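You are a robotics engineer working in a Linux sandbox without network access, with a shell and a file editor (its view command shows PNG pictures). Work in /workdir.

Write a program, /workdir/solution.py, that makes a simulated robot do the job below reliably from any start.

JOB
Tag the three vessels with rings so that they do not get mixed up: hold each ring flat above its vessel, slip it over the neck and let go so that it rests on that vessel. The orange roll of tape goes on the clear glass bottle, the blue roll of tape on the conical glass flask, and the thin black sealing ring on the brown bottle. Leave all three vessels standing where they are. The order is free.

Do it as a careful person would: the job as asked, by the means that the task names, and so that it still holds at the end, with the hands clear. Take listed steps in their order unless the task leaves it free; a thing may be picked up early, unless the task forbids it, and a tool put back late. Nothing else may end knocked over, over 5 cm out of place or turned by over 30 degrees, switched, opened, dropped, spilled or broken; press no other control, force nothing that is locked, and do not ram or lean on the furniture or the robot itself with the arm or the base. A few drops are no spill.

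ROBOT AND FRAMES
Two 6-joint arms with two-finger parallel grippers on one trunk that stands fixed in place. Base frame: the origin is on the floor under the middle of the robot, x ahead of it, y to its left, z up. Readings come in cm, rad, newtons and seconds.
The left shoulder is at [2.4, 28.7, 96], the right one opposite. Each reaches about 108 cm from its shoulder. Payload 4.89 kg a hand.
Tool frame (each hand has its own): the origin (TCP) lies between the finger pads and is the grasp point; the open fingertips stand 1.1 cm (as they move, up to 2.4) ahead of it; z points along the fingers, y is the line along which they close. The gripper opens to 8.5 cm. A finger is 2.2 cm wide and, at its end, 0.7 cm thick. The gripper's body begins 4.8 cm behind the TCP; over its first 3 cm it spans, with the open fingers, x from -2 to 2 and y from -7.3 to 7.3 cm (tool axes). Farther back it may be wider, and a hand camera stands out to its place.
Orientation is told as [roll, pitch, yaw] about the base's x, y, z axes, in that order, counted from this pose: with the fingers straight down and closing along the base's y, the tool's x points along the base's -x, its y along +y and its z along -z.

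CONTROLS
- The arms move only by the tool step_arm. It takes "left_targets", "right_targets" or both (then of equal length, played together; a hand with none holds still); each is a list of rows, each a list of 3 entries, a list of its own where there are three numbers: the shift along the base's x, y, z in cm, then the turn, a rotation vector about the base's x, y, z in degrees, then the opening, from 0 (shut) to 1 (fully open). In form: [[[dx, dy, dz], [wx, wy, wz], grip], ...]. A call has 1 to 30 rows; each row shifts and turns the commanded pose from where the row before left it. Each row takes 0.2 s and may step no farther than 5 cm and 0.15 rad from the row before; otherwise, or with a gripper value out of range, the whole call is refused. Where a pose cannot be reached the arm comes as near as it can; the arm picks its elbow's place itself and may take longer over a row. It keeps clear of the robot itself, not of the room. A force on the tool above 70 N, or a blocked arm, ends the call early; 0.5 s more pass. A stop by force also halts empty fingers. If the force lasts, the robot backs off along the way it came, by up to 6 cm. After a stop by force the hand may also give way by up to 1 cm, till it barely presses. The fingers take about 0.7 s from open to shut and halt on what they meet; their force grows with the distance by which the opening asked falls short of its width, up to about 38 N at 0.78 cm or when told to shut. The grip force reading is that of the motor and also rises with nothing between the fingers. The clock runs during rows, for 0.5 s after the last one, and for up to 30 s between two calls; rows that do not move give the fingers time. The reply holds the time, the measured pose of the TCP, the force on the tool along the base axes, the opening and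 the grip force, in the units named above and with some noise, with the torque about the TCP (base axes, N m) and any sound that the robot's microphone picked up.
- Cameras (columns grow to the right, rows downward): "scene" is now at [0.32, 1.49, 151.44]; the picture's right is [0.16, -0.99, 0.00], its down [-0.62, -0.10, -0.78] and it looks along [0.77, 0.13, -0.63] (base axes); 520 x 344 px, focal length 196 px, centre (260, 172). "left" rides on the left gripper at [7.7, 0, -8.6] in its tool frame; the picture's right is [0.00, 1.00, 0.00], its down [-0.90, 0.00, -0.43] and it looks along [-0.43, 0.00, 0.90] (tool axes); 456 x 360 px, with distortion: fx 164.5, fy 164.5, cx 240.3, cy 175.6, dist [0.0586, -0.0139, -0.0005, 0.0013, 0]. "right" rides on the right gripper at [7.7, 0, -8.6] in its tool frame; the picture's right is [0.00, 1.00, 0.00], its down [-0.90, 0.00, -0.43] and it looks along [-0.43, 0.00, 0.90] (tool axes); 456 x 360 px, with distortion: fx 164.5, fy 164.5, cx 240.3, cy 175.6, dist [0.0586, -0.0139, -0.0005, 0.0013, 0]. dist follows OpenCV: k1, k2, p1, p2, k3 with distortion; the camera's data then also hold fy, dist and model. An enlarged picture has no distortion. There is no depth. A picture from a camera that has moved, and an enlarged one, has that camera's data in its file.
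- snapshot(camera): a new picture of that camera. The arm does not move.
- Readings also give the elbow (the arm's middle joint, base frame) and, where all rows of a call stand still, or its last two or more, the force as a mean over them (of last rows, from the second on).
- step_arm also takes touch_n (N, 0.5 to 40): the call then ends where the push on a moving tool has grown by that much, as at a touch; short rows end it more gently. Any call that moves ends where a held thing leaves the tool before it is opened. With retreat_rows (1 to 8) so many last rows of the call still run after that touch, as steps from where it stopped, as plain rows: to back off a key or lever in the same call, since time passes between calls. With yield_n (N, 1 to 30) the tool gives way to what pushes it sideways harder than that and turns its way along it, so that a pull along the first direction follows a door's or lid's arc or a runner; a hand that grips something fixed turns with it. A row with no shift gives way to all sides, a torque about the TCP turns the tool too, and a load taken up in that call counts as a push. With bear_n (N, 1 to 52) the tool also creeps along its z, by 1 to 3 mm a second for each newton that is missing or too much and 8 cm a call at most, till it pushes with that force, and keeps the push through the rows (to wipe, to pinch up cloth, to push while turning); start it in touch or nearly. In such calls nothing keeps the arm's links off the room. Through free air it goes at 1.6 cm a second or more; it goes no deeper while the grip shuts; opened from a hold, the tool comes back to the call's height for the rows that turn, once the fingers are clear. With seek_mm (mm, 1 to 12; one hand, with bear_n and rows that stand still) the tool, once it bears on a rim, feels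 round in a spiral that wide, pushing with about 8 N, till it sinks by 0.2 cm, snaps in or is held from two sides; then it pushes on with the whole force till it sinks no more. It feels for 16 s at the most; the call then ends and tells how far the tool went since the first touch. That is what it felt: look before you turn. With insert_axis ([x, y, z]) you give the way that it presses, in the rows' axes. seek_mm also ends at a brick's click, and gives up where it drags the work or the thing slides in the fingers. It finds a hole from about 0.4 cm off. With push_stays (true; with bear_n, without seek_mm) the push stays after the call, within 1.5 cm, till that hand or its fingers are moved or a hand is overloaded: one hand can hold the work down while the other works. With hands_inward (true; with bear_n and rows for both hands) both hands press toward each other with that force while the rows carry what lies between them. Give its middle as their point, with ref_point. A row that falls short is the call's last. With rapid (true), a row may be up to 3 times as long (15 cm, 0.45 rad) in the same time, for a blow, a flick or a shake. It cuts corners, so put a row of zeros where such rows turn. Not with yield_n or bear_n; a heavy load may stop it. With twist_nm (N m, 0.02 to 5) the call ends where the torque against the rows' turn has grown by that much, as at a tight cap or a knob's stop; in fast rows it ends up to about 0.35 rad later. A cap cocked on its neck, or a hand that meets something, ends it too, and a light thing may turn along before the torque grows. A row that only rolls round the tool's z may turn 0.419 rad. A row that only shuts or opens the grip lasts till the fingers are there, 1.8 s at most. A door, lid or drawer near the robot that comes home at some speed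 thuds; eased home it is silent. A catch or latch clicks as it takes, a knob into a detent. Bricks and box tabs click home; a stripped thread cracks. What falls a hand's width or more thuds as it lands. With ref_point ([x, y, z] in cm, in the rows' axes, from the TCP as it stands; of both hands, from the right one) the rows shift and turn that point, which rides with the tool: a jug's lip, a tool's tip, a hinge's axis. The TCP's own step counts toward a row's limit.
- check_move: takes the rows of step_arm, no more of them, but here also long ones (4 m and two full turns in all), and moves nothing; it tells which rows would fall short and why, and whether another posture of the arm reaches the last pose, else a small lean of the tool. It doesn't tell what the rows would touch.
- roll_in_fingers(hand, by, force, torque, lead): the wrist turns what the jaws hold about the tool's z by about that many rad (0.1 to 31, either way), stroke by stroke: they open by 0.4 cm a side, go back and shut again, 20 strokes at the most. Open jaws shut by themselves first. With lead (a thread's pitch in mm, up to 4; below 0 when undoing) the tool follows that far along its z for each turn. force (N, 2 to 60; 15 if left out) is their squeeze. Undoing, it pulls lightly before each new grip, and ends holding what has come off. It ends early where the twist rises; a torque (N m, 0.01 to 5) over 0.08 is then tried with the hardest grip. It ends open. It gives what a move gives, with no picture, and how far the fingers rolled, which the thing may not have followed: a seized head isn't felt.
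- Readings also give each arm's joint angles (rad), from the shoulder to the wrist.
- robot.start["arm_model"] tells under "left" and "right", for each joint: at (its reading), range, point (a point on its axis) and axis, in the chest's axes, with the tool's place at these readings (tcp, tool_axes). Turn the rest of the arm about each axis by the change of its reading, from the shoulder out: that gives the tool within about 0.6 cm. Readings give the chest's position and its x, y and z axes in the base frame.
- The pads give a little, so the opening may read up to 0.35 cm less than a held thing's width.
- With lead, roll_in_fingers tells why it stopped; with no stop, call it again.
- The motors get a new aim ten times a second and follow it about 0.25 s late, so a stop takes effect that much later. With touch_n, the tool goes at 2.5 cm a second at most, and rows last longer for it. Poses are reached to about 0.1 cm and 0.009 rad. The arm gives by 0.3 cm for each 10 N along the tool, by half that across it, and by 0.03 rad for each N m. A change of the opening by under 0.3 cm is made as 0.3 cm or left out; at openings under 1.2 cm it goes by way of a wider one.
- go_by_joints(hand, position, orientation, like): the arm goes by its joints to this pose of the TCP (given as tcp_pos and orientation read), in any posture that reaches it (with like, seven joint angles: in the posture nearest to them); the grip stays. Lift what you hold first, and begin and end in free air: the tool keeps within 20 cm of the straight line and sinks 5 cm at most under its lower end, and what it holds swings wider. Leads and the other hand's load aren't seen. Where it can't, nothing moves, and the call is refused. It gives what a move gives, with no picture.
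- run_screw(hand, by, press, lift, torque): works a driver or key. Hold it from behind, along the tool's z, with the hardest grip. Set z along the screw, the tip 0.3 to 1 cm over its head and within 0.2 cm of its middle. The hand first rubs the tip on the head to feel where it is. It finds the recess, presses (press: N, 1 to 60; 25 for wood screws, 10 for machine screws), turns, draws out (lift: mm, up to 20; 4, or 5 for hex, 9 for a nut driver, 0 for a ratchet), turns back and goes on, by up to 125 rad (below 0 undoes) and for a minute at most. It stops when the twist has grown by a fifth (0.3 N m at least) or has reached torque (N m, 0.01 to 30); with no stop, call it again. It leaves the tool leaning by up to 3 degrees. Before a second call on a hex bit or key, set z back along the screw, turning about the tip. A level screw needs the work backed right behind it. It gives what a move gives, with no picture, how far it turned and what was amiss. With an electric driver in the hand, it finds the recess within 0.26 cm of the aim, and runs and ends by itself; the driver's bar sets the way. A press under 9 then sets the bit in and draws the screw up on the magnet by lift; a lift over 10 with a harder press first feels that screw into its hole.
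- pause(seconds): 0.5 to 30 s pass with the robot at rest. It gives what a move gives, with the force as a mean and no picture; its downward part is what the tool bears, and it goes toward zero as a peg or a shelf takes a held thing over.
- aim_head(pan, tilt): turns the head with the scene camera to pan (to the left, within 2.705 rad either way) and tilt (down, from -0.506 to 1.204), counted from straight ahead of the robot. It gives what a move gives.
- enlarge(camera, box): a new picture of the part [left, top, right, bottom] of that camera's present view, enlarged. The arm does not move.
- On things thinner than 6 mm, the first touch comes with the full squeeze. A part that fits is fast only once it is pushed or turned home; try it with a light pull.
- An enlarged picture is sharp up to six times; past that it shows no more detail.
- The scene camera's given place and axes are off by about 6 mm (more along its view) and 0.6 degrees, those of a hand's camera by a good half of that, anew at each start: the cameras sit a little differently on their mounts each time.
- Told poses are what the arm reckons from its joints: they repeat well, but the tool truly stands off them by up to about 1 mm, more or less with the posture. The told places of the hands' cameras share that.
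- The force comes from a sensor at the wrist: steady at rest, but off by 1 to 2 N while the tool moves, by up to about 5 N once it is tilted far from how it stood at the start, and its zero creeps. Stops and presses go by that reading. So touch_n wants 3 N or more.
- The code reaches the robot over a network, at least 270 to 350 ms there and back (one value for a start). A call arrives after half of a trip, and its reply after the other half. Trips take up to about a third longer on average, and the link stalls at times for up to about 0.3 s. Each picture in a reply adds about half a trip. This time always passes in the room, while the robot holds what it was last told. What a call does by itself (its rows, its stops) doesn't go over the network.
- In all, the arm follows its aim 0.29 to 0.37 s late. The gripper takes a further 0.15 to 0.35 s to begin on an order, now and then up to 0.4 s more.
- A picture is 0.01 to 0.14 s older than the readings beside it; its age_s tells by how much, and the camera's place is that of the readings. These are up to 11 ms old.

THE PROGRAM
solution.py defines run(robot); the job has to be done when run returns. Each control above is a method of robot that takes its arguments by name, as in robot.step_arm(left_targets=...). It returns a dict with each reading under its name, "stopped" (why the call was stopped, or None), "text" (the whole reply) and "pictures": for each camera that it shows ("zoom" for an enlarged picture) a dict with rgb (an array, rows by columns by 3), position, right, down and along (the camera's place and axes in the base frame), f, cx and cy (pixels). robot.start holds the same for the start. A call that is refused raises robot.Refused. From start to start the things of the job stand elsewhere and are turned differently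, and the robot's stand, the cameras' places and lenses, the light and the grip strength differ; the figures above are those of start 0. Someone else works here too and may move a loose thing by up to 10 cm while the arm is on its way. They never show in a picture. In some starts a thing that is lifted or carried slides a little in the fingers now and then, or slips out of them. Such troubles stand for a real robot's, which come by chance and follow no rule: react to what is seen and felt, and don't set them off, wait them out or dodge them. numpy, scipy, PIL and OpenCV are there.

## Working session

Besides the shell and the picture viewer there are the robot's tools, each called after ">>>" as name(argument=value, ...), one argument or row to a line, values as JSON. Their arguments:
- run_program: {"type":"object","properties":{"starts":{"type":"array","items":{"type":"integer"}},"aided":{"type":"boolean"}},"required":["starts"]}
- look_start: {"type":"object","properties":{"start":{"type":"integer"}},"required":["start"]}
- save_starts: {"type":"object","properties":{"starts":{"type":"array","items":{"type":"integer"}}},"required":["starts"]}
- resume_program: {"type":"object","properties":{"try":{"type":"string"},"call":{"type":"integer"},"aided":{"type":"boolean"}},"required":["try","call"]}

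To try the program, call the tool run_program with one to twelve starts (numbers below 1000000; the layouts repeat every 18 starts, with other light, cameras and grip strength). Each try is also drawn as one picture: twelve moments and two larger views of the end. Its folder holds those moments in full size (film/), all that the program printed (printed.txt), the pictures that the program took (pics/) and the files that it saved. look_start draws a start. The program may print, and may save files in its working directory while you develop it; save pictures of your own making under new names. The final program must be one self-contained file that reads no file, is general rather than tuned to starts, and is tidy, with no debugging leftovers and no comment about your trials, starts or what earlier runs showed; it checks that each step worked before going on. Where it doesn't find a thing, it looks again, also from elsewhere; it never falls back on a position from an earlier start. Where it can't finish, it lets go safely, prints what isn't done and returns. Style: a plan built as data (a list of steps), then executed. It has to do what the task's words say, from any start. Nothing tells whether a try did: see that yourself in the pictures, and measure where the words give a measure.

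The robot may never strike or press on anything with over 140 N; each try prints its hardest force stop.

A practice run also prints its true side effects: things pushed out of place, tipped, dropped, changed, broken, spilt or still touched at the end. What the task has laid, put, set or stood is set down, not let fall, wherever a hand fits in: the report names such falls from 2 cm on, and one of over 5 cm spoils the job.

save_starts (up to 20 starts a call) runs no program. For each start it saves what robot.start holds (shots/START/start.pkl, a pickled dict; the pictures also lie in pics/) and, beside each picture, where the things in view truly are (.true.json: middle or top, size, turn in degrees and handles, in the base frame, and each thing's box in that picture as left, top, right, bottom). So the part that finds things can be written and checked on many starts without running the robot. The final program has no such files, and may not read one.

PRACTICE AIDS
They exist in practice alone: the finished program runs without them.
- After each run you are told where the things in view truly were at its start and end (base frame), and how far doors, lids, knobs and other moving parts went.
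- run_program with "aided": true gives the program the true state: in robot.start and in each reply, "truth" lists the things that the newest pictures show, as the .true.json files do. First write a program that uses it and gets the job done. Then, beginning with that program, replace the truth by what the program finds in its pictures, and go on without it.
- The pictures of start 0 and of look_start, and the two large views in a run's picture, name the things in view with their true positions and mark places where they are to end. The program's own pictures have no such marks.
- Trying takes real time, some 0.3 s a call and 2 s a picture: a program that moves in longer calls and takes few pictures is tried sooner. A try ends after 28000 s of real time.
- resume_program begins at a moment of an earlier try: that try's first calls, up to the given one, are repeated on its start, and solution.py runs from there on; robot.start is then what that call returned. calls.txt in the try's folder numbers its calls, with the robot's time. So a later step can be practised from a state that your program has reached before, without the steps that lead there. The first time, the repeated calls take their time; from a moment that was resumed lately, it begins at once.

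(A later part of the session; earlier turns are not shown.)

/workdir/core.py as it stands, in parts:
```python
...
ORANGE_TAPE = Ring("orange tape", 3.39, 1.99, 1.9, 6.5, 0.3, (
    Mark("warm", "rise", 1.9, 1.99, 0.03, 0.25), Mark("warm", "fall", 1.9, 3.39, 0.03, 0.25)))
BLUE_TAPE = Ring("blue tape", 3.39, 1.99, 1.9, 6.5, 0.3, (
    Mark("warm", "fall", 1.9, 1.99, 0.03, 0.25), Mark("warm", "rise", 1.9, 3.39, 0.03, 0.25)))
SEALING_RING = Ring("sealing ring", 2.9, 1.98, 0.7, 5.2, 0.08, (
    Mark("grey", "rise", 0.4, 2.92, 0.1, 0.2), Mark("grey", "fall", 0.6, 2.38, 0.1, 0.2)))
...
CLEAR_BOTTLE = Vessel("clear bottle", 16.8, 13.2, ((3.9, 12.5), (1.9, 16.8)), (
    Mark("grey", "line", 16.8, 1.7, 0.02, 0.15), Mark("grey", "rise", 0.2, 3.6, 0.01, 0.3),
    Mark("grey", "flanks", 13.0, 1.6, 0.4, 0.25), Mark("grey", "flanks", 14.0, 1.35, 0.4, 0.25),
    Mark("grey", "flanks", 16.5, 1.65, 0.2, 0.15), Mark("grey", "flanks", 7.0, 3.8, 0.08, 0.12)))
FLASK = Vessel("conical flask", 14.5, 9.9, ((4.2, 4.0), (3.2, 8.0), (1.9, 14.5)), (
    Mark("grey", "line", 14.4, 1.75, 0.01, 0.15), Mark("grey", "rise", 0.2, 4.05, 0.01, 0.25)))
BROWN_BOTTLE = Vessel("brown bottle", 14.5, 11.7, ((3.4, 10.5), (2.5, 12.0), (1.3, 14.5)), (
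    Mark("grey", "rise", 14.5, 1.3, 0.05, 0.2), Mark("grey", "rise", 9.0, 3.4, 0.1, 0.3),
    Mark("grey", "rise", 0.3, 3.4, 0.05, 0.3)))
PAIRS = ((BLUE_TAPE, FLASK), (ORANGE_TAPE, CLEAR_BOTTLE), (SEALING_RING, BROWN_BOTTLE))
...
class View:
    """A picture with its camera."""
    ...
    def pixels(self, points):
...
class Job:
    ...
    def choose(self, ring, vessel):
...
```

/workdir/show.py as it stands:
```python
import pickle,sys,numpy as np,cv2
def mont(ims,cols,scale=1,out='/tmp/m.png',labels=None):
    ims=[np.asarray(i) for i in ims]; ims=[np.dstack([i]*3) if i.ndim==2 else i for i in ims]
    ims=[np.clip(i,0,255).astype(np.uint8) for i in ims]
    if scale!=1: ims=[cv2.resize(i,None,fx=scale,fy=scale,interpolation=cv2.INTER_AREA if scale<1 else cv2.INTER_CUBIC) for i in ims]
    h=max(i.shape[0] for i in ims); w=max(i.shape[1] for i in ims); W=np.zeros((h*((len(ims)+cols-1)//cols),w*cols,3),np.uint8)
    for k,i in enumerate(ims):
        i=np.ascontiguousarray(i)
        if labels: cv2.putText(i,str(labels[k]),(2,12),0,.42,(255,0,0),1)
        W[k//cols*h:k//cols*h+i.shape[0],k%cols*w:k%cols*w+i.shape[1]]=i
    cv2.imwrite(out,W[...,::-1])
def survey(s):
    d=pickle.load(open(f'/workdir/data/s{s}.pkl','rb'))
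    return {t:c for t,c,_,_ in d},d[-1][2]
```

View /workdir/start0/pics/000_scene.png

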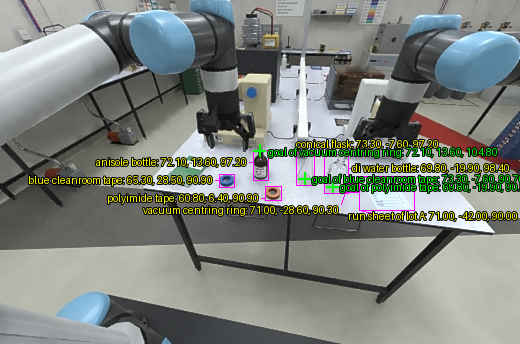

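```bash
cd /workdir && ls runs runs/016* && cat runs/016*/log.txt | cut -c1-220 | head -170
```

```text
runs:
002_start1
003_start1
004_start1
005_start1
006_start1
007_start1
008_start1
009_start0
010_start1
011_start1
012_start18
012_start19
013_start20
013_start21
013_start22
013_start23
013_start24
013_start25
013_start26
013_start27
014_start28
014_start29
014_start30
014_start31
014_start32
014_start33
014_start34
014_start35
015_start19
016_start19
017_start19
017_start21
018_start21
018_start23
018_start26

runs/016_start19:
calls.txt
film
film.png
log.txt
pics
pics.pkl
printed.txt
solution.py
   0.0 C0 start | org 58.1 -4.3 90.9 -164 0; clr 76.5 -31.6 98.4 -18 0; blu 59.4 27.2 90.9 132 0; fla 82 -4.5 97.2 -155 0; seal 78.5 -17.8 90.3 -163 0; brn 76.7 15.6 97.2 -63 0  
   5.2 C1 step_arm l22 [44.66, 43.43, 142.25] [-0.007, 0.801, 2.14] F[-0.8, -1.1, 0.2] g8.52   
  10.5 C2 step_arm r22 [44.7, -43.5, 142.33] [-0.002, 0.803, -2.143] F[-0.7, -0.3, -0.2] g8.52   
  11.9 C3 aim_head   
  11.9 C4 snapshot   
  11.9 C5 enlarge   
  11.9 C6 enlarge   
  11.9 C7 enlarge   
  11.9 C8 enlarge   
  11.9 C9 enlarge   
  11.9 C10 enlarge   
  11.9 N blue tape ([59.43 27.01] 0.67) ([51.42 22.46] 0.22) ([82.43 -4.42] 0.75)
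  11.9 N orange tape ([58.12 -4.13] 0.82) ([54.71 6.09] 0.18) ([77.41 -31.64] 0.53)
  11.9 N sealing ring ([78.86 -17.85] 0.84) ([76.16 -31.75] 0.23) ([76.85 15.61] 0.62)
  11.9 N way 2.75 right (45.00 40.00) (45.00 40.00)
  28.0 C11 step_arm r23 [59.31, 26.64, 111.29] [0.0, 0.7, -1.735] F[-2.3, -0.4, 1.0] g8.52   
  28.0 C12 enlarge   
  28.0 N near blue tape [59.68 27.71] 0.95 [0.25 0.70]
  34.5 C13 step_arm r3 [59.57, 27.32, 98.29] [0.0, 0.7, -1.735] F[-1.8, -0.4, 0.4] g8.52   
  34.5 C14 enlarge   
  34.5 N shift [-0.32 -0.20 0.12] 0.66
  34.5 C15 enlarge   
  34.5 N near blue tape [59.48 27.51] 0.95 [-0.20 -0.20]
  37.9 C16 step_arm r1 [59.38, 27.11, 94.79] [0.0, 0.7, -1.735] F[-1.6, -0.1, 0.3] g8.52   
  37.9 C17 enlarge   
  37.9 N near blue tape [59.38 27.41] 0.94 [-0.10 -0.10]
  40.0 C18 step_arm r3 [59.34, 27.1, 92.78] [0.0, 0.7, -1.735] F[-1.4, -0.3, 0.1] g8.52   
  41.5 C19 step_arm r3 [59.34, 27.12, 92.3] [0.0, 0.7, -1.735] F[-1.7, -0.8, -0.1] g8.52   
  41.5 C20 enlarge   
  41.5 N near blue tape [59.48 27.51] 0.93 [0.10 0.10]
  44.5 C21 step_arm r2 [59.34, 27.11, 92.32] [0.002, 0.7, -1.733] F[-1.9, -0.8, 0.0] g6.72 | blu 59.3 27.2 91 132 0  
  44.5 C22 enlarge   
  44.5 N gauge [-1.49 -0.02 1.75] [2.06 8.66]
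  47.9 C23 step_arm r10 [59.4, 27.37, 111.17] [0.002, 0.7, -1.733] F[-2.0, 0.0, -1.1] g6.72 | blu 59.4 27.5 109.8 132 0  
  51.5 C24 step_arm r13 [76.56, -12.6, 111.15] [0.0, 0.698, -2.295] F[-1.0, 0.7, -0.1] g6.72 | blu 76.6 -12.5 109.8 100 0  
  51.5 C25 enlarge   
  51.5 N gauge [-1.32 0.00 2.02] [0.60 -0.22]
  51.5 C26 enlarge   
  51.5 N near conical flask [82.08 -4.62] 0.47 [-0.35 -0.20]
  54.1 C27 step_arm r3 [81.91, -4.83, 111.26] [-0.002, 0.7, -2.203] F[-1.2, -0.2, -0.7] g6.72 | blu 82 -4.7 109.9 106 0  
  55.6 C28 step_arm r3 [81.87, -4.89, 108.75] [0.01, 0.7, -2.315] F[-0.4, 0.3, 0.0] g6.72 | blu 81.9 -4.8 107.4 99 0  
  55.6 C29 enlarge   
  55.6 N gauge [-1.31 0.00 2.01] [0.11 0.34]
  55.6 N top [82.10 -4.29] [0.03 0.32]
  57.5 C30 step_arm r2 [81.84, -4.55, 107.6] [0.01, 0.7, -2.315] F[-1.0, 0.2, -0.6] g6.72 | blu 82 -4.4 106.2 99 0  
  57.5 C31 enlarge   
  57.5 N gauge [-1.30 0.01 2.00] [0.04 0.38]
  57.5 N top [82.08 -4.25] [-0.02 0.04]
  59.4 C32 pause | blu 82 -4.5 106.2 99 0  
  61.9 C33 step_arm r11 [82.05, -4.75, 106.98] [-0.11, 0.7, -2.395] F[-1.4, -0.3, 0.9] g6.72 | blu 82 -4.6 105.6 98 5 STOP stopped in row 8 (right hand): the force on the tool changed by as much as was asked; the command
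  61.9 N touch 0.12 -0.20
  63.0 C34 step_arm r1 [81.93, -4.65, 106.98] [-0.108, 0.7, -2.393] F[-0.2, -0.4, 0.5] g6.72 | blu 81.9 -4.5 105.6 98 5  
  64.6 C35 step_arm r4 [81.92, -4.61, 106.97] [-0.101, 0.702, -2.304] F[-1.0, -0.4, 2.9] g6.72 | blu 81.9 -4.4 105.6 103 4  
  64.6 N twist 0.11
  66.4 C36 step_arm r4 [81.94, -4.61, 106.98] [-0.105, 0.696, -2.215] F[-2.5, -0.4, 3.0] g6.72 | blu 81.9 -4.4 105.6 109 5; fla 82 -4.5 97.3 -155 0  
  66.4 N twist 0.12
  68.1 C37 step_arm r4 [81.93, -4.58, 106.97] [-0.11, 0.698, -2.131] F[-2.1, -1.5, 2.9] g6.72 | blu 81.9 -4.4 105.6 114 5  
  68.1 N twist 0.11
  69.2 C38 step_arm r1 [81.78, -4.39, 106.9] [0.005, 0.701, -2.056] F[-1.8, -0.5, -0.7] g6.72 | blu 81.8 -4.3 105.6 114 0; fla 82 -4.5 97.2 -155 0  
  70.9 C39 step_arm r9 [81.73, -4.4, 106.81] [0.005, 0.701, -2.056] F[-1.5, 0.2, 0.7] g6.72 | blu 81.8 -4.3 105.4 114 0 STOP stopped in row 5 (right hand): the force on the tool changed by as much as was asked; the comma
  70.9 N attempt 0 -0.06
  72.2 C40 step_arm r2 [81.77, -4.39, 107.73] [0.005, 0.701, -2.056] F[-1.4, -0.2, -1.0] g6.72 | blu 81.8 -4.3 106.3 114 0  
  73.3 C41 step_arm r1 [81.74, -4.38, 107.7] [0.004, 0.702, -2.074] F[-1.2, -0.4, -0.8] g6.72 | blu 81.8 -4.2 106.3 113 0  
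  73.3 C42 enlarge | blu 81.8 -4.3 106.3 113 0  
  73.3 N gauge [-1.28 0.00 1.98] [0.13 -0.19]
  73.3 N top [82.07 -4.25] [0.19 -0.11]
  75.2 C43 pause | blu 81.8 -4.3 106.3 112 0  
  78.1 C44 step_arm r13 [82.21, -4.65, 106.87] [-0.103, 0.694, -2.152] F[-1.8, -0.2, 0.8] g6.72 | blu 82.2 -4.5 105.5 112 5 STOP stopped in row 10 (right hand): the force on the tool changed by as much as was asked; the 
  78.1 N touch 0.04 -0.90
  79.3 C45 step_arm r1 [82.01, -4.57, 106.92] [-0.101, 0.693, -2.152] F[-0.6, -1.2, 1.1] g6.72 | blu 82 -4.4 105.6 112 5; fla 81.9 -4.4 97.3 -155 1  
  81.0 C46 step_arm r4 [82.0, -4.57, 106.93] [-0.103, 0.696, -2.235] F[-1.4, -0.5, -0.2] g6.72 | blu 82 -4.4 105.6 107 5; fla 81.9 -4.5 97.3 -155 0  
  81.0 N twist 0.10
  82.7 C47 step_arm r4 [81.86, -4.54, 106.93] [-0.104, 0.7, -2.323] F[-0.9, -0.9, 0.4] g6.72 | blu 81.9 -4.4 105.6 102 5; fla 81.7 -4.5 97.3 -159 0  
  82.7 N twist 0.10
  84.4 C48 step_arm r4 [81.82, -4.6, 106.9] [-0.103, 0.7, -2.409] F[-1.1, -0.1, -0.4] g6.72 | blu 81.8 -4.4 105.5 97 5; fla 81.7 -4.5 97.3 -160 0  
  84.4 N twist 0.07
  85.6 C49 step_arm r1 [81.7, -4.39, 106.9] [0.007, 0.695, -2.337] F[-1.4, 0.0, -0.9] g6.72 | blu 81.8 -4.3 105.5 98 1; fla 81.7 -4.5 97.2 -160 0  
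  87.3 C50 step_arm r9 [81.7, -4.41, 106.79] [0.006, 0.693, -2.337] F[-1.1, -0.1, 0.2] g6.72 | blu 81.8 -4.3 105.4 98 1 STOP stopped in row 4 (right hand): the force on the tool changed by as much as was asked; the comma
  87.3 N attempt 1 -0.05
  88.6 C51 step_arm r2 [81.73, -4.38, 107.62] [0.007, 0.693, -2.337] F[-1.5, 0.4, -0.9] g6.72 | blu 81.8 -4.3 106.2 98 1  
  89.7 C52 step_arm r1 [81.62, -4.4, 107.6] [0.014, 0.7, -2.323] F[-1.4, 0.0, -1.1] g6.72 | blu 81.7 -4.3 106.2 98 1  
  89.7 C53 enlarge   
  89.7 N gauge [-1.27 0.01 1.95] [-0.24 0.68]
  89.7 N top [81.78 -4.24] [-0.12 -0.01]
  91.6 C54 pause   
  94.6 C55 step_arm r12 [81.33, -4.25, 106.75] [0.113, 0.7, -2.253] F[-1.0, 0.1, 0.4] g6.72 | blu 81.5 -4.2 105.4 98 5 STOP stopped in row 11 (right hand): the force on the tool changed by as much as was asked; the comma
  94.6 N touch -0.06 -1.00
  95.7 C56 step_arm r1 [81.45, -4.35, 106.73] [0.113, 0.7, -2.253] F[-0.8, 0.1, -0.5] g6.72 | blu 81.6 -4.3 105.4 98 5  
  97.3 C57 step_arm r4 [81.48, -4.41, 106.75] [0.118, 0.7, -2.164] F[-2.3, 0.6, 3.5] g6.72 | blu 81.6 -4.3 105.4 103 5; fla 81.7 -4.5 97.3 -160 0  
  97.3 N twist -0.05
  99.1 C58 step_arm r4 [81.52, -4.49, 106.69] [0.117, 0.7, -2.082] F[-1.1, 0.1, -0.9] g6.72 | blu 81.7 -4.4 105.3 108 5; fla 81.7 -4.5 97.3 -159 0  
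  99.1 N twist -0.11
 100.8 C59 step_arm r4 [81.65, -4.47, 106.44] [0.117, 0.7, -1.995] F[-2.5, -0.2, 1.4] g6.72 | blu 81.8 -4.4 105.1 113 5; fla 81.8 -4.5 97.3 -159 0  
 100.8 N twist -0.36
 101.9 C60 step_arm r1 [81.78, -4.62, 106.41] [-0.005, 0.707, -2.065] F[-1.7, 0.2, -0.4] g6.72 | blu 81.8 -4.5 105.1 114 0  
 104.0 C61 step_arm r6 [81.8, -4.64, 105.56] [-0.005, 0.707, -2.065] F[-2.1, -0.7, 0.0] g6.72 | blu 81.8 -4.5 104.2 114 1; fla 81.8 -4.5 97.3 -158 0  
 104.0 N attempt 2 -1.25
 108.1 C62 step_arm r20 [81.83, -4.65, 102.2] [-0.004, 0.707, -2.065] F[-1.4, 0.0, 0.1] g6.72 | blu 81.9 -4.5 100.9 114 0; fla 81.9 -4.5 97.2 -158 0 STOP stopped in row 16 (right hand): the force on the tool changed by a
 108.1 N lowered 0.59
 110.0 C63 step_arm r2 [81.83, -4.65, 102.2] [-0.004, 0.707, -2.065] F[-1.6, -0.1, -0.4] g8.52   
 112.3 C64 step_arm r7 [81.79, -4.66, 112.29] [-0.005, 0.707, -2.065] F[-1.4, 0.2, -0.4] g8.52   
 117.0 C65 step_arm r18 [44.66, -43.35, 142.16] [0.0, 0.799, -2.154] F[-0.4, 0.3, -0.3] g8.52   
 118.3 C66 aim_head   
 118.3 C67 snapshot   
 118.3 C68 enlarge   
 118.3 C69 enlarge   
 118.3 C70 enlarge   
 118.3 C71 enlarge   
 118.3 C72 enlarge   
 118.3 C73 enlarge   
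 118.3 N blue tape ([57.35 -6.13] 0.29) ([82.07 -4.75] 0.63) ([82.14 -4.47] 0.71)
 118.3 N orange tape ([57.99 -4.27] 0.82) ([79.30 -3.99] 0.24) ([77.24 -31.75] 0.56)
 118.3 N sealing ring ([78.64 -17.92] 0.84) ([80.42 -5.89] 0.25) ([76.72 15.35] 0.63)
 118.3 N way 2.80 right (45.00 40.00) (45.00 40.00)
 132.3 C74 step_arm r15 [57.76, -4.56, 111.24] [0.0, 0.697, -2.136] F[-1.6, -0.2, 0.8] g8.52   
 132.3 C75 enlarge   
 132.3 N near orange tape [58.24 -4.02] 0.93 [0.25 0.25]
 138.9 C76 step_arm r3 [58.07, -4.33, 98.29] [0.0, 0.697, -2.136] F[-1.3, -0.1, 0.0] g8.52   
 138.9 C77 enlarge   
 138.9 N near orange tape [58.19 -4.07] 0.93 [-0.05 -0.05]
 141.6 C78 step_arm r1 [58.03, -4.34, 94.79] [0.0, 0.697, -2.138] F[-1.4, 0.1, 0.5] g8.52   
 141.6 C79 enlarge   
 141.6 N near orange tape [58.24 -4.02] 0.94 [0.05 0.05]
 143.8 C80 step_arm r3 [58.01, -4.35, 92.74] [0.0, 0.697, -2.138] F[-1.3, -0.4, 0.1] g8.52   
 145.3 C81 step_arm r3 [58.03, -4.32, 92.29] [0.0, 0.698, -2.136] F[-1.2, -0.4, 0.1] g8.52   
 145.3 C82 enlarge   
 145.3 N near orange tape [58.19 -4.07] 0.94 [-0.05 -0.05]
 148.2 C83 step_arm r2 [58.03, -4.33, 92.3] [0.0, 0.696, -2.138] F[-1.2, -0.4, 0.3] g6.76 | org 58 -4.2 91 -164 0  
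 148.2 C84 enlarge   
 148.2 N gauge [-1.29 -0.00 2.09] [-1.67 -2.68]
 151.7 C85 step_arm r10 [58.05, -4.4, 111.37] [0.0, 0.696, -2.138] F[-1.8, -0.7, -0.8] g6.76 | org 58.1 -4.3 110 -164 0  
 154.7 C86 step_arm r10 [68.47, -37.41, 111.38] [-0.002, 0.695, -2.693] F[-0.7, 0.6, -0.7] g6.76 | org 68.5 -37.4 110 164 0  
 154.7 C87 enlarge | org 68.5 -37.3 110 164 0  
 154.7 N gauge [-1.33 0.01 1.98] [0.11 -0.74]
 154.7 C88 enlarge   
 154.7 N near clear bottle [77.49 -30.90] 0.56 [0.25 0.85]
 157.6 C89 step_arm r4 [77.26, -31.05, 111.35] [0.007, 0.696, -2.564] F[-0.5, 0.3, -0.7] g6.76 | org 77.3 -31 110 171 0  
 158.8 C90 step_arm r1 [77.26, -31.06, 111.11] [0.014, 0.691, -2.677] F[0.1, 0.4, -0.7] g6.76 | org 77.3 -31 109.7 165 1  
 158.8 C91 enlarge | org 77.3 -31 109.8 165 1  
 158.8 N gauge [-1.33 0.01 1.98] [0.05 -0.00]
 158.8 N top [76.74 -31.49] [-0.74 -0.60]
 160.6 C92 step_arm r2 [76.5, -31.63, 109.92] [0.014, 0.691, -2.676] F[0.3, 0.5, -0.4] g6.76 | org 76.6 -31.6 108.6 165 1  
 160.6 C93 enlarge   
 160.6 N gauge [-1.34 0.01 1.99] [-0.08 -0.11]
 160.6 N top [76.65 -31.44] [-0.09 0.06]
 162.5 C94 pause | org 76.6 -31.6 108.5 165 1  
 165.4 C95 step_arm r11 [76.55, -31.87, 109.06] [-0.096, 0.683, -2.745] F[-1.0, 0.5, 0.7] g6.76 | org 76.6 -31.8 107.7 165 4 STOP stopped in row 10 (right hand): the force on the tool changed by as much as was asked; the
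 165.4 N touch -0.12 -0.70
 166.5 C96 step_arm r1 [76.45, -31.66, 109.04] [-0.096, 0.683, -2.745] F[-0.3, -0.6, -0.6] g6.76 | org 76.5 -31.5 107.7 165 4  
 168.2 C97 step_arm r4 [76.49, -31.65, 108.79] [-0.091, 0.681, -2.653] F[-0.8, -0.4, -0.5] g6.76 | org 76.5 -31.5 107.4 170 4  
 168.2 N twist -0.39
 169.3 C98 step_arm r1 [76.38, -31.5, 108.74] [0.011, 0.689, -2.59] F[0.4, -0.2, -0.5] g6.76 | org 76.4 -31.5 107.4 170 1  
 171.6 C99 step_arm r6 [76.37, -31.56, 107.95] [0.011, 0.689, -2.59] F[0.1, -0.3, -0.6] g6.76 | org 76.4 -31.5 106.6 170 1  
 171.6 N attempt 0 -1.24
 174.9 C100 step_arm r14 [76.43, -31.55, 105.56] [0.011, 0.689, -2.59] F[-0.2, 0.2, 0.4] g6.76 | org 76.5 -31.5 104.2 170 1 STOP stopped in row 13 (right hand): the force on the tool changed by as much as was asked; the 
 174.9 N lowered -0.03
 176.6 C101 step_arm r2 [76.39, -31.45, 105.54] [0.011, 0.689, -2.59] F[-0.5, 0.0, -0.3] g8.52 | org 76.4 -31.4 104.2 170 4  
 178.5 C102 step_arm r5 [76.39, -31.46, 112.39] [0.011, 0.689, -2.59] F[-0.4, 0.3, -1.0] g8.52   
 182.1 C103 step_arm r13 [44.68, -43.25, 142.33] [0.007, 0.8, -2.147] F[-1.6, -0.1, -0.5] g8.52   
 183.4 C104 aim_head   
 183.4 C105 snapshot   
 183.4 C106 enlarge   
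 183.4 C107 enlarge   
 183.4 C108 enlarge   
 183.4 C109 enlarge   
 183.4 C110 enlarge   
 183.4 C111 enlarge   
 183.4 N blue tape ([88.45 -13.85] 0.21) ([82.08 -4.75] 0.63) ([82.06 -4.55] 0.71)
 183.4 N orange tape ([76.67 14.68] 0.19) ([76.37 -31.49] 0.78) ([77.26 -31.79] 0.42)
 183.4 N sealing ring ([78.64 -17.92] 0.84) ([77.03 -31.98] 0.28) ([76.84 15.39] 0.62)
```

View /workdir/runs/016_start19/film.png

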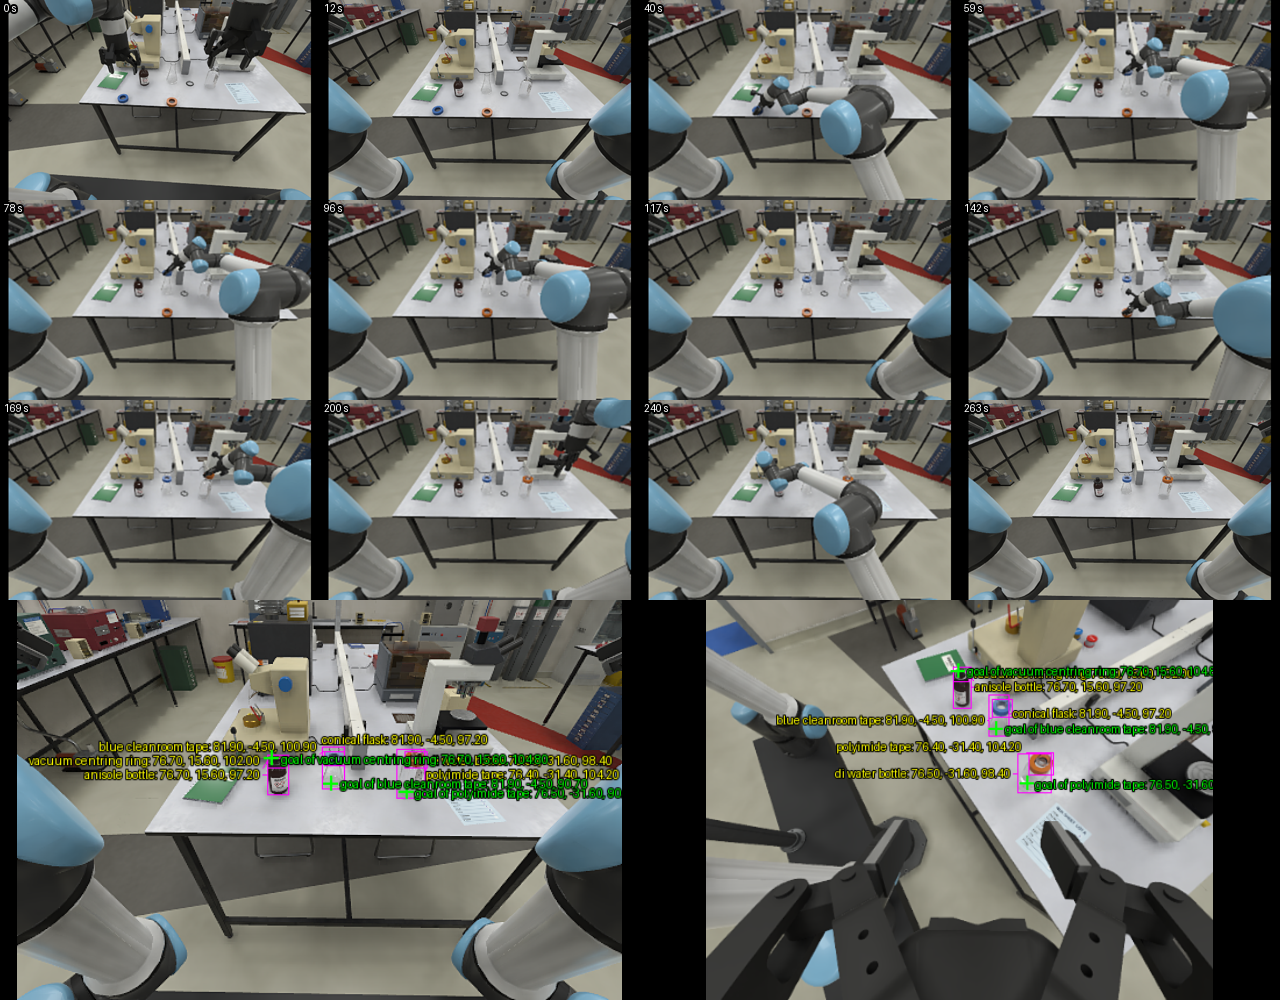

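```bash
cd /workdir && cat runs/016*/log.txt | cut -c1-200 | tail -n +171; cat runs/016*/printed.txt; cat shots/0/pics/000_scene.true.json | head -c 2500
```

```text
 183.4 N way 2.63 right (335.00 40.00) (325.00 40.00)
 199.6 C112 step_arm r30 [53.03, -36.34, 123.11] [0.001, -0.004, 0.644] F[-0.8, 0.1, 0.2] g8.52   
 205.9 C113 step_arm r27 [78.04, -17.77, 111.38] [0.011, 0.693, 2.946] F[1.5, 0.3, -0.3] g8.52   
 205.9 C114 enlarge   
 205.9 N near sealing ring [78.74 -17.67] 0.91 [0.10 0.25]
 212.4 C115 step_arm r3 [78.22, -17.57, 98.41] [0.007, 0.694, 2.944] F[1.5, 0.6, 0.0] g8.52   
 212.4 C116 enlarge   
 212.4 N near sealing ring [78.69 -17.72] 0.91 [-0.05 -0.05]
 215.6 C117 step_arm r2 [78.15, -17.59, 93.68] [0.007, 0.694, 2.944] F[1.7, 0.4, -0.2] g8.52   
 215.6 C118 enlarge   
 215.6 N near sealing ring [78.74 -17.67] 0.90 [0.05 0.05]
 217.2 C119 step_arm r1 [78.15, -17.61, 92.83] [0.007, 0.694, 2.944] F[1.3, 0.6, -0.2] g8.52   
 218.8 C120 step_arm r3 [78.16, -17.6, 92.36] [0.007, 0.694, 2.944] F[1.3, 0.0, -0.4] g8.52   
 218.8 C121 enlarge   
 218.8 N near sealing ring [78.69 -17.72] 0.89 [-0.05 -0.05]
 221.8 C122 step_arm r2 [78.16, -17.6, 92.37] [0.009, 0.694, 2.944] F[1.2, 0.1, -0.3] g5.88 | seal 78.5 -17.7 90.4 -163 0  
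 221.8 C123 enlarge   
 221.8 N gauge [-1.08 0.01 2.19] [0.00 0.00]
 225.3 C124 step_arm r10 [78.07, -17.62, 111.36] [0.009, 0.694, 2.944] F[1.4, 0.5, -0.9] g5.88 | seal 78.5 -17.7 109.4 -163 0  
 228.2 C125 step_arm r10 [66.17, 14.98, 111.35] [-0.003, 0.693, -3.047] F[1.0, -0.1, -0.4] g5.88 | seal 66.6 15 109.3 -146 1  
 228.2 C126 enlarge   
 228.2 N gauge [-1.08 0.01 2.20] [0.00 0.00]
 228.2 C127 enlarge   
 228.2 N near brown bottle [76.64 15.64] 0.55 [-0.20 0.25]
 230.7 C128 step_arm r3 [75.96, 15.53, 111.44] [0.002, 0.696, -3.11] F[0.7, 0.3, -0.3] g5.88 | seal 76.4 15.5 109.4 -150 0  
 232.2 C129 step_arm r3 [75.98, 15.65, 108.87] [0.0, 0.688, 3.056] F[1.4, 0.5, -0.5] g5.88 | seal 76.4 15.6 106.9 -157 1  
 232.2 C130 enlarge | seal 76.4 15.6 106.8 -157 1  
 232.2 N gauge [-1.08 0.01 2.20] [0.00 0.00]
 232.2 N top [76.87 15.69] [0.23 0.05]
 234.0 C131 step_arm r2 [76.27, 15.66, 107.67] [0.0, 0.679, 3.056] F[1.0, 0.0, -0.4] g5.88 | seal 76.7 15.6 105.6 -157 1  
 234.0 C132 enlarge   
 234.0 N gauge [-1.09 0.01 2.20] [0.00 0.00]
 234.0 N top [76.91 15.70] [0.04 0.02]
 236.8 C133 step_arm r7 [76.28, 15.66, 105.74] [0.001, 0.67, 3.058] F[0.6, 0.1, -0.3] g5.88 | seal 76.6 15.6 103.7 -157 1  
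 236.8 N attempt 0 -1.16
 239.6 C134 step_arm r11 [76.35, 15.62, 104.03] [0.0, 0.675, 3.056] F[1.6, 0.3, 0.8] g5.88 | seal 76.7 15.6 102 -157 1 STOP stopped in row 10 (right hand): the force on the tool changed by as much as 
 239.6 N lowered -0.06
 241.3 C135 step_arm r2 [76.35, 15.62, 104.03] [0.0, 0.675, 3.056] F[1.3, 0.3, 0.2] g8.52   
 243.4 C136 step_arm r6 [76.3, 15.71, 112.35] [0.0, 0.675, 3.056] F[1.3, 0.3, 0.0] g8.52   
 250.4 C137 step_arm r30 [53.29, -36.47, 123.22] [0.003, -0.002, 0.913] F[-0.7, -0.7, -0.2] g8.52   
 257.3 C138 step_arm r30 [45.82, -42.56, 140.02] [0.007, 0.698, -2.021] F[-1.3, 0.1, 0.1] g8.52   
 258.6 C139 step_arm r2 [44.56, -43.69, 142.32] [0.004, 0.805, -2.15] F[-1.3, -0.6, -0.8] g8.52   
 259.9 C140 aim_head   
 259.9 C141 snapshot   
 259.9 C142 enlarge   
 259.9 C143 enlarge   
 259.9 C144 enlarge   
 259.9 C145 enlarge   
 259.9 C146 enlarge   
 259.9 C147 enlarge   
 259.9 N blue tape ([88.45 -13.85] 0.21) ([82.07 -4.76] 0.63) ([82.06 -4.55] 0.71)
 259.9 N orange tape ([76.94 14.57] 0.20) ([76.38 -31.49] 0.78) ([77.21 -31.87] 0.42)
 259.9 N sealing ring ([77.06 15.77] 0.40) ([76.89 15.63] 0.50) ([76.82 15.21] 0.58)
{"time_s": 0.0, "things": [{"name": "polyimide tape", "centre": [60.8, 6.4, 90.9], "size": [6.8, 6.8, 1.9], "yaw": 167.0, "tilt": 0, "foot_top_z": [90.0, 91.9], "box": [265, 186, 281, 200]}, {"name": "di water bottle", "centre": [69.8, -19.9, 98.4], "size": [7.8, 7.6, 16.8], "yaw": -178.0, "tilt": 0, "foot_top_z": [90.0, 106.8], "box": [324, 154, 348, 193]}, {"name": "blue cleanroom tape", "centre": [65.3, 28.5, 90.9], "size": [6.8, 6.8, 1.9], "yaw": 145.0, "tilt": 0, "foot_top_z": [90.0, 91.9], "box": [219, 174, 234, 187]}, {"name": "conical flask", "centre": [73.3, -7.6, 97.2], "size": [8.4, 8.4, 14.5], "yaw": 30.0, "tilt":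 0, "foot_top_z": [90.0, 104.5], "box": [296, 152, 314, 185]}, {"name": "vacuum centring ring", "centre": [71.0, -28.6, 90.3], "size": [5.9, 5.1, 0.7], "yaw": 78.0, "tilt": 0, "foot_top_z": [90.0, 90.7], "box": [345, 183, 359, 192]}, {"name": "anisole bottle", "centre": [72.1, 13.6, 97.2], "size": [6.8, 6.8, 14.5], "yaw": -93.0, "tilt": 0, "foot_top_z": [90.0, 104.5], "box": [253, 150, 268, 180]}, {"name": "run sheet of lot A", "centre": [71.0, -42.0, 90.0], "corners": [[61.6, -50.8, 90.0], [82.4, -47.9, 90.1], [80.4, -33.2, 90.0], [59.6, -36.2, 90.0]], "top_z": 90.1, "own_corners": [[59.6, -36.2, 90.0], [61.6, -50.8, 90.0], [82.4, -47.9, 90.1], [80.4, -33.2, 90.0]], "lies_open": 1.0, "box": [359, 176, 414, 210]}]}
```

```bash
cd /workdir && grep -E "TRIAL|RIM" runs/018_start21/log.txt | cut -c1-200; grep -n -B6 -A12 RIM runs/018_start21/log.txt | cut -c1-190
```

```text
  65.9 N RIM -0.29
  84.6 N TRIAL (10 5 twist) PASS 1 1 rel 3 -1.08 w 0 (-0.07 (-0.11 3) (-0.17 3) (-0.20 3) (-0.21 4)) mv 0.30 16
 106.2 N TRIAL (10 8 twist) fail 1 -1 rel -4 0.05 w 0 (0.11 (0.07 -5) (0.08 7) (0.10 4) (0.09 1)) mv 0.41 -6
 124.6 N TRIAL (10 8 roll) fail 1 1 rel 2 0.03 w 0 (-0.03 (-0.10 3) (-0.12 3) (-0.09 3) (-0.09 3)) mv 0.22 13
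 140.1 N TRIAL (10 5 peck) PASS 1 -1 rel 2 -1.00 w 0 (-0.07 (-0.25 2)) mv 0.10 0
 161.4 N TRIAL (10 5 twist) fail 1 -1 rel 6 0.06 w 0 (0.12 (0.08 6) (0.07 5) (0.02 2) (-0.11 -2)) mv 0.36 -6
 180.4 N TRIAL (10 8 twist) fail 1 1 rel 1 0.03 w 0 (0.11 (-0.03 3) (-0.16 3) (-0.18 3) (-0.21 3)) mv 0.20 12
 195.6 N TRIAL (10 8 roll) PASS 1 -1 rel -2 -1.00 w 0 (-0.12 (-0.28 -2) (-0.41 -2)) mv 0.10 -8
 220.7 N TRIAL (10 5 peck) PASS 1 1 rel 6 -0.98 w 0 (0.18 (-0.04 5) (-0.03 7) (-0.03 -6) (-0.24 -2)) mv 0.20 0
 243.0 N TRIAL (10 5 twist) PASS -1 1 rel -5 -1.00 w 0 (-0.02 (-0.04 -1) (-0.08 2) (-0.20 3) (-0.21 3)) mv 0.00 8
 264.8 N TRIAL (10 8 twist) fail -1 -1 rel 0 0.08 w 0 (0.08 (-0.12 -4) (-0.14 7) (-0.14 5) (-0.21 2)) mv 0.14 -1
 282.2 N TRIAL (10 8 roll) PASS -1 1 rel 5 -0.96 w 0 (-0.09 (-0.06 -6) (-0.13 -2) (-0.33 2)) mv 0.10 0
 315.4 N TRIAL (10 5 peck) fail -1 -1 rel -2 0.06 w 0 (-0.05 (-0.05 -1) (-0.05 -4) (-0.03 -6) (-0.04 7) (-0.04 4) (-0.05 2) (-0.03 0)) mv 0.10 0
 329.9 N TRIAL (10 5 twist) PASS -1 -1 rel 3 -0.94 w 0 (-0.02 (-0.23 -1)) mv 0.10 0
 352.4 N TRIAL (10 8 twist) PASS -1 1 rel 3 -0.97 w 0 (-0.04 (-0.12 7) (-0.13 -5) (-0.16 -2) (-0.33 1)) mv 0.00 4
 374.6 N TRIAL (10 8 roll) PASS -1 -1 rel -3 -1.10 w 0 (0.08 (-0.11 -7) (-0.07 5) (-0.17 1) (-0.32 -2)) mv 0.00 -2
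 409.6 N TRIAL (10 5 peck) fail -1 1 rel 3 0.01 w 0 (-0.20 (-0.08 3) (-0.08 5) (-0.08 7) (-0.07 -6) (-0.10 -3) (-0.01 -1) (0.00 2)) mv 0.00 0
 427.7 N TRIAL (10 5 twist) fail 1 1 rel -1 0.43 w 0 (0.61 (0.60 3) (0.62 6) (0.62 -5) (0.62 -1)) mv 0.10 1
 444.4 N TRIAL (10 8 twist) fail 1 -1 rel 0 -0.03 w 0 (-0.14 (-0.21 -2) (-0.22 -2) (-0.24 -3)) mv 0.28 -8
 463.1 N TRIAL (10 8 roll) PASS 1 1 rel 7 -1.06 w 0 (0.21 (0.13 -3) (0.09 0) (-0.07 3) (-0.10 3)) mv 0.10 6
 480.8 N TRIAL (10 5 peck) PASS 1 -1 rel -1 -0.99 w 0 (-0.07 (-0.38 0)) mv 0.20 0
 500.9 N TRIAL (10 5 twist) PASS 1 -1 rel -4 -0.99 w 0 (-0.02 (-0.01 7) (-0.00 4) (-0.26 -1)) mv 0.10 -1
 523.2 N TRIAL (10 8 twist) PASS 1 1 rel 1 -1.06 w 0 (-0.04 (-0.11 3) (-0.15 3) (-0.20 3) (-0.18 3)) mv 0.20 14
 543.3 N TRIAL (10 8 roll) PASS 1 -1 rel 4 -1.02 w 0 (-0.06 (-0.13 0) (-0.23 -1) (-0.37 -2)) mv 0.32 -6
 565.8 N TRIAL (10 5 peck) PASS 1 1 rel -6 -0.97 w 0 (0.10 (0.08 -6) (-0.13 -3) (-0.35 0)) mv 0.20 -1
43-  60.5 N top [75.49 1.78] [0.30 0.06]
44-  62.4 C30 step_arm l2 [75.22, 1.71, 107.93] [-0.014, 0.694, -2.88] F[-0.1, -0.2, -0.2] g6.27 | blu 75.5 1.9 106.4 128 4  
45-  62.4 C31 enlarge   
46-  62.4 N gauge [-1.39 0.01 2.38] [-3.68 -1.30]
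47-  62.4 N top [75.49 1.79] [0.01 0.01]
48-  65.9 C32 step_arm l11 [75.26, 1.46, 106.96] [-0.012, 0.639, -2.878] F[0.0, 0.2, 1.1] g6.27 | blu 75.5 1.6 105.4 129 1 STOP stopped in row 11 (left hand): the force on the tool changed b
49:  65.9 N RIM -0.29
50-  67.1 C33 step_arm l1 [75.26, 1.76, 108.04] [-0.012, 0.639, -2.878] F[0.2, -0.3, -1.1] g6.27 | blu 75.5 1.9 106.5 129 1  
51-  68.3 C34 step_arm l1 [75.28, 1.79, 108.08] [-0.003, 0.625, -2.918] F[-0.4, -0.1, -0.7] g6.27 | blu 75.5 1.9 106.6 126 0  
52-  68.3 C35 enlarge   
53-  68.3 N gauge [-1.38 0.01 2.33] [0.14 0.15]
54-  68.3 N top [75.53 1.79] [0.04 0.00]
55-  70.1 C36 pause | blu 75.5 1.9 106.5 126 0  
56-  74.1 C37 step_arm l15 [75.31, 1.74, 106.83] [-0.113, 0.621, -2.983] F[0.4, -0.8, -0.3] g6.27 | blu 75.5 2 105.3 126 5; fla 75.5 1.9 97.3 -117 1  
57-  75.9 C38 step_arm l4 [75.36, 1.75, 106.79] [-0.107, 0.623, -2.911] F[1.0, -0.9, 2.4] g6.27 | blu 75.5 2 105.3 130 5; fla 75.6 2 97.3 -113 1  
58-  77.7 C39 step_arm l4 [75.36, 1.79, 106.73] [-0.108, 0.62, -2.841] F[-0.1, 0.2, -0.3] g6.27 | blu 75.5 2 105.2 134 5; fla 75.5 2.1 97.3 -109 0  
59-  79.5 C40 step_arm l4 [75.35, 1.81, 106.7] [-0.105, 0.62, -2.768] F[0.6, 0.1, 2.8] g6.27 | blu 75.5 2.1 105.2 138 5; fla 75.5 2.1 97.2 -105 0  
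60-  81.2 C41 step_arm l4 [75.34, 1.77, 106.69] [-0.11, 0.623, -2.705] F[-0.4, 0.1, 2.7] g6.27 | blu 75.5 2 105.2 142 5; fla 75.4 2.1 97.2 -102 0  
61-  82.4 C42 step_arm l1 [75.34, 1.74, 106.63] [-0.009, 0.623, -2.674] F[-0.2, 0.5, -0.6] g6.27 | blu 75.5 1.9 105.1 140 1; fla 75.5 2 97.3 -101 1  
```

```bash
cd /workdir && cat > lay.py <<'E'
import pickle,json,numpy as np,glob
import core
from core import *
NAMES={'polyimide tape':ORANGE_TAPE,'blue cleanroom tape':BLUE_TAPE,'vacuum centring ring':SEALING_RING,'di water bottle':CLEAR_BOTTLE,'conical flask':FLASK,'anisole bottle':BROWN_BOTTLE}
class R: pass
def load(s):
    r=R(); r.start=pickle.load(open(f'shots/{s}/start.pkl','rb')); job=Job(r)
    for f in glob.glob(f'shots/{s}/pics/*.true.json'):
        for t in json.load(open(f))['things']:
            if t['name'] in NAMES: job.places[NAMES[t['name']]]=np.array(t['centre'][:2])
    return job
E
cat > t_lay.py <<'E'
from lay import *
for s in range(18):
    job=load(s); out=[]
    if len(job.places)<6: print(s,'missing'); continue
    for ring,vessel in PAIRS:
        job.choose(ring,vessel); w=job.way; out.append('%s %.1f %s %d>%d'%(ring.name[:3],w.room,w.arm.side[0],w.start.turn,w.end.turn))
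    P=job.places
    print(s,' | '.join(out),' '.join('%s(%d,%d)'%(t.name[:3],*P[t]) for p in PAIRS for t in p))
E
python3 t_lay.py
```

```text
0 blu 2.8 l 325>325 | ora 2.8 r 45>45 | sea 2.7 r 85>45 blu(65,28) con(73,-7) ora(60,6) cle(69,-19) sea(71,-28) bro(72,13)
1 blu 2.7 r 45>45 | ora 2.8 r 45>45 | sea 2.7 r 335>325 blu(59,27) con(82,-4) ora(58,-4) cle(76,-31) sea(78,-17) bro(76,15)
2 blu 2.8 l 45>45 | ora 2.8 r 45>45 | sea 2.7 r 45>45 blu(65,12) con(77,6) ora(62,-6) cle(80,-32) sea(61,-16) bro(63,27)
3 blu 2.4 l 95>45 | ora 2.8 r 45>45 | sea 2.7 r 45>45 blu(62,20) con(75,1) ora(62,10) cle(73,-12) sea(69,-31) bro(72,23)
4 blu 2.8 l 45>45 | ora 2.8 r 45>45 | sea 2.8 l 45>45 blu(80,22) con(63,-21) ora(59,-4) cle(76,-26) sea(68,4) bro(76,6)
5 blu 2.8 r 55>35 | ora 2.8 r 45>45 | sea 2.8 l 45>45 blu(61,2) con(81,-9) ora(64,-8) cle(80,-23) sea(59,-23) bro(79,7)
6 blu 2.8 l 45>45 | ora 2.5 r 105>45 | sea 2.8 r 45>45 blu(60,16) con(59,-11) ora(71,-13) cle(81,-33) sea(66,-30) bro(73,7)
7 blu 2.8 r 45>45 | ora 2.6 r 265>325 | sea 2.7 r 85>45 blu(59,10) con(62,-17) ora(81,-11) cle(78,-24) sea(66,-26) bro(73,12)
8 blu 2.8 l 325>325 | ora 2.8 r 45>45 | sea 2.8 r 45>45 blu(66,24) con(72,-11) ora(58,-1) cle(75,-31) sea(61,-15) bro(61,12)
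9 blu 2.7 r 325>325 | ora 2.8 r 45>45 | sea 2.8 l 45>45 blu(61,32) con(79,-25) ora(70,12) cle(70,-37) sea(61,-21) bro(72,24)
10 blu 2.7 l 45>45 | ora 2.7 r 315>325 | sea 2.7 l 305>325 blu(80,21) con(75,-12) ora(65,20) cle(70,-27) sea(81,-2) bro(62,6)
11 blu 2.8 r 325>325 | ora 2.8 l 325>325 | sea 2.7 r 45>45 blu(68,12) con(84,-27) ora(74,-2) cle(68,-14) sea(71,-33) bro(85,-4)
12 blu 2.7 l 45>35 | ora 2.8 r 45>45 | sea 2.7 l 45>45 blu(79,17) con(85,-7) ora(63,15) cle(85,-32) sea(74,-10) bro(84,28)
13 blu 2.8 l 325>325 | ora 2.8 r 45>45 | sea 2.7 r 45>45 blu(73,19) con(76,-7) ora(64,-7) cle(79,-20) sea(58,-34) bro(77,7)
14 blu 2.7 l 35>45 | ora 2.8 r 45>45 | sea 2.8 r 45>45 blu(77,7) con(78,-13) ora(59,-16) cle(80,-36) sea(66,-39) bro(63,-3)
15 blu 2.8 l 325>325 | ora 2.8 r 45>45 | sea 0.3 r 125>45 blu(78,22) con(75,-4) ora(60,10) cle(65,-22) sea(75,-15) bro(79,11)
16 blu 2.8 r 45>45 | ora 2.8 r 45>45 | sea 2.8 l 45>45 blu(64,17) con(80,-2) ora(58,0) cle(70,-32) sea(61,-19) bro(78,12)
17 blu 2.7 l 325>325 | ora 2.8 r 325>325 | sea 2.8 r 45>45 blu(63,24) con(80,-6) ora(65,-9) cle(72,-21) sea(58,-21) bro(60,11)
```

```bash
cd /workdir && python3 - <<'E'
import pickle,numpy as np
from show import mont
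P=pickle.load(open('runs/016_start19/pics.pkl','rb'))
for i,p in enumerate(P): print(i,p[0],p[1],p[2]['rgb'].shape,end=' | ')
from core import *
ims=[]
for t,c,p,tr,_ in P[-6:]:
    v=View(p); px=v.pixels(np.array([76.7,15.6,102.])); x,y=px.astype(int)
    im=p['rgb']
    if 45<x<im.shape[1]-45 and 45<y<im.shape[0]-45: ims.append(im[y-45:y+45,x-45:x+45])
mont(ims,3,3)
E
```

```text
0 11.9 scene (344, 520, 3) | 1 11.9 scene (344, 520, 3) | 2 11.9 scene (344, 520, 3) | 3 11.9 left (360, 456, 3) | 4 11.9 left (360, 456, 3) | 5 11.9 right (360, 456, 3) | 6 11.9 right (360, 456, 3) | 7 28.0 right (360, 456, 3) | 8 34.5 right (360, 456, 3) | 9 34.5 right (360, 456, 3) | 10 37.9 right (360, 456, 3) | 11 41.5 right (360, 456, 3) | 12 44.5 right (360, 456, 3) | 13 51.5 right (360, 456, 3) | 14 51.5 right (360, 456, 3) | 15 55.6 right (360, 456, 3) | 16 57.5 right (360, 456, 3) | 17 73.3 right (360, 456, 3) | 18 89.7 right (360, 456, 3) | 19 118.3 scene (344, 520, 3) | 20 118.3 scene (344, 520, 3) | 21 118.3 scene (344, 520, 3) | 22 118.3 left (360, 456, 3) | 23 118.3 left (360, 456, 3) | 24 118.3 right (360, 456, 3) | 25 118.3 right (360, 456, 3) | 26 132.3 right (360, 456, 3) | 27 138.9 right (360, 456, 3) | 28 141.6 right (360, 456, 3) | 29 145.3 right (360, 456, 3) | 30 148.2 right (360, 456, 3) | 31 154.7 right (360, 456, 3) | 32 154.7 right (360, 456, 3) | 33 158.8 right (360, 456, 3) | 34 160.6 right (360, 456, 3) | 35 183.4 scene (344, 520, 3) | 36 183.4 scene (344, 520, 3) | 37 183.4 scene (344, 520, 3) | 38 183.4 left (360, 456, 3) | 39 183.4 left (360, 456, 3) | 40 183.4 right (360, 456, 3) | 41 183.4 right (360, 456, 3) | 42 205.9 right (360, 456, 3) | 43 212.4 right (360, 456, 3) | 44 215.6 right (360, 456, 3) | 45 218.8 right (360, 456, 3) | 46 221.8 right (360, 456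, 3) | 47 228.2 right (360, 456, 3) | 48 228.2 right (360, 456, 3) | 49 232.2 right (360, 456, 3) | 50 234.0 right (360, 456, 3) | 51 259.9 scene (344, 520, 3) | 52 259.9 scene (344, 520, 3) | 53 259.9 scene (344, 520, 3) | 54 259.9 left (360, 456, 3) | 55 259.9 left (360, 456, 3) | 56 259.9 right (360, 456, 3) | 57 259.9 right (360, 456, 3) | 
```

```bash
cd /workdir && python3 - <<'E'
import pickle,numpy as np,cv2
from show import mont
P=pickle.load(open('runs/016_start19/pics.pkl','rb'))
from core import *
ims=[]
for t,c,p,tr,_ in P[-6:]:
    v=View(p); px=v.pixels(np.array([76.7,15.6,102.])); x,y=px.astype(int)
    im=p['rgb']
    if 45<x<im.shape[1]-45 and 45<y<im.shape[0]-45: ims.append(cv2.resize(im[y-45:y+45,x-45:x+45],(360,360),interpolation=cv2.INTER_CUBIC))
for i in (30,16,34,33,50): ims.append(P[i][2]['rgb'][:,48:408])
mont(ims,4,.8)
E
```

```text
(no output)
```

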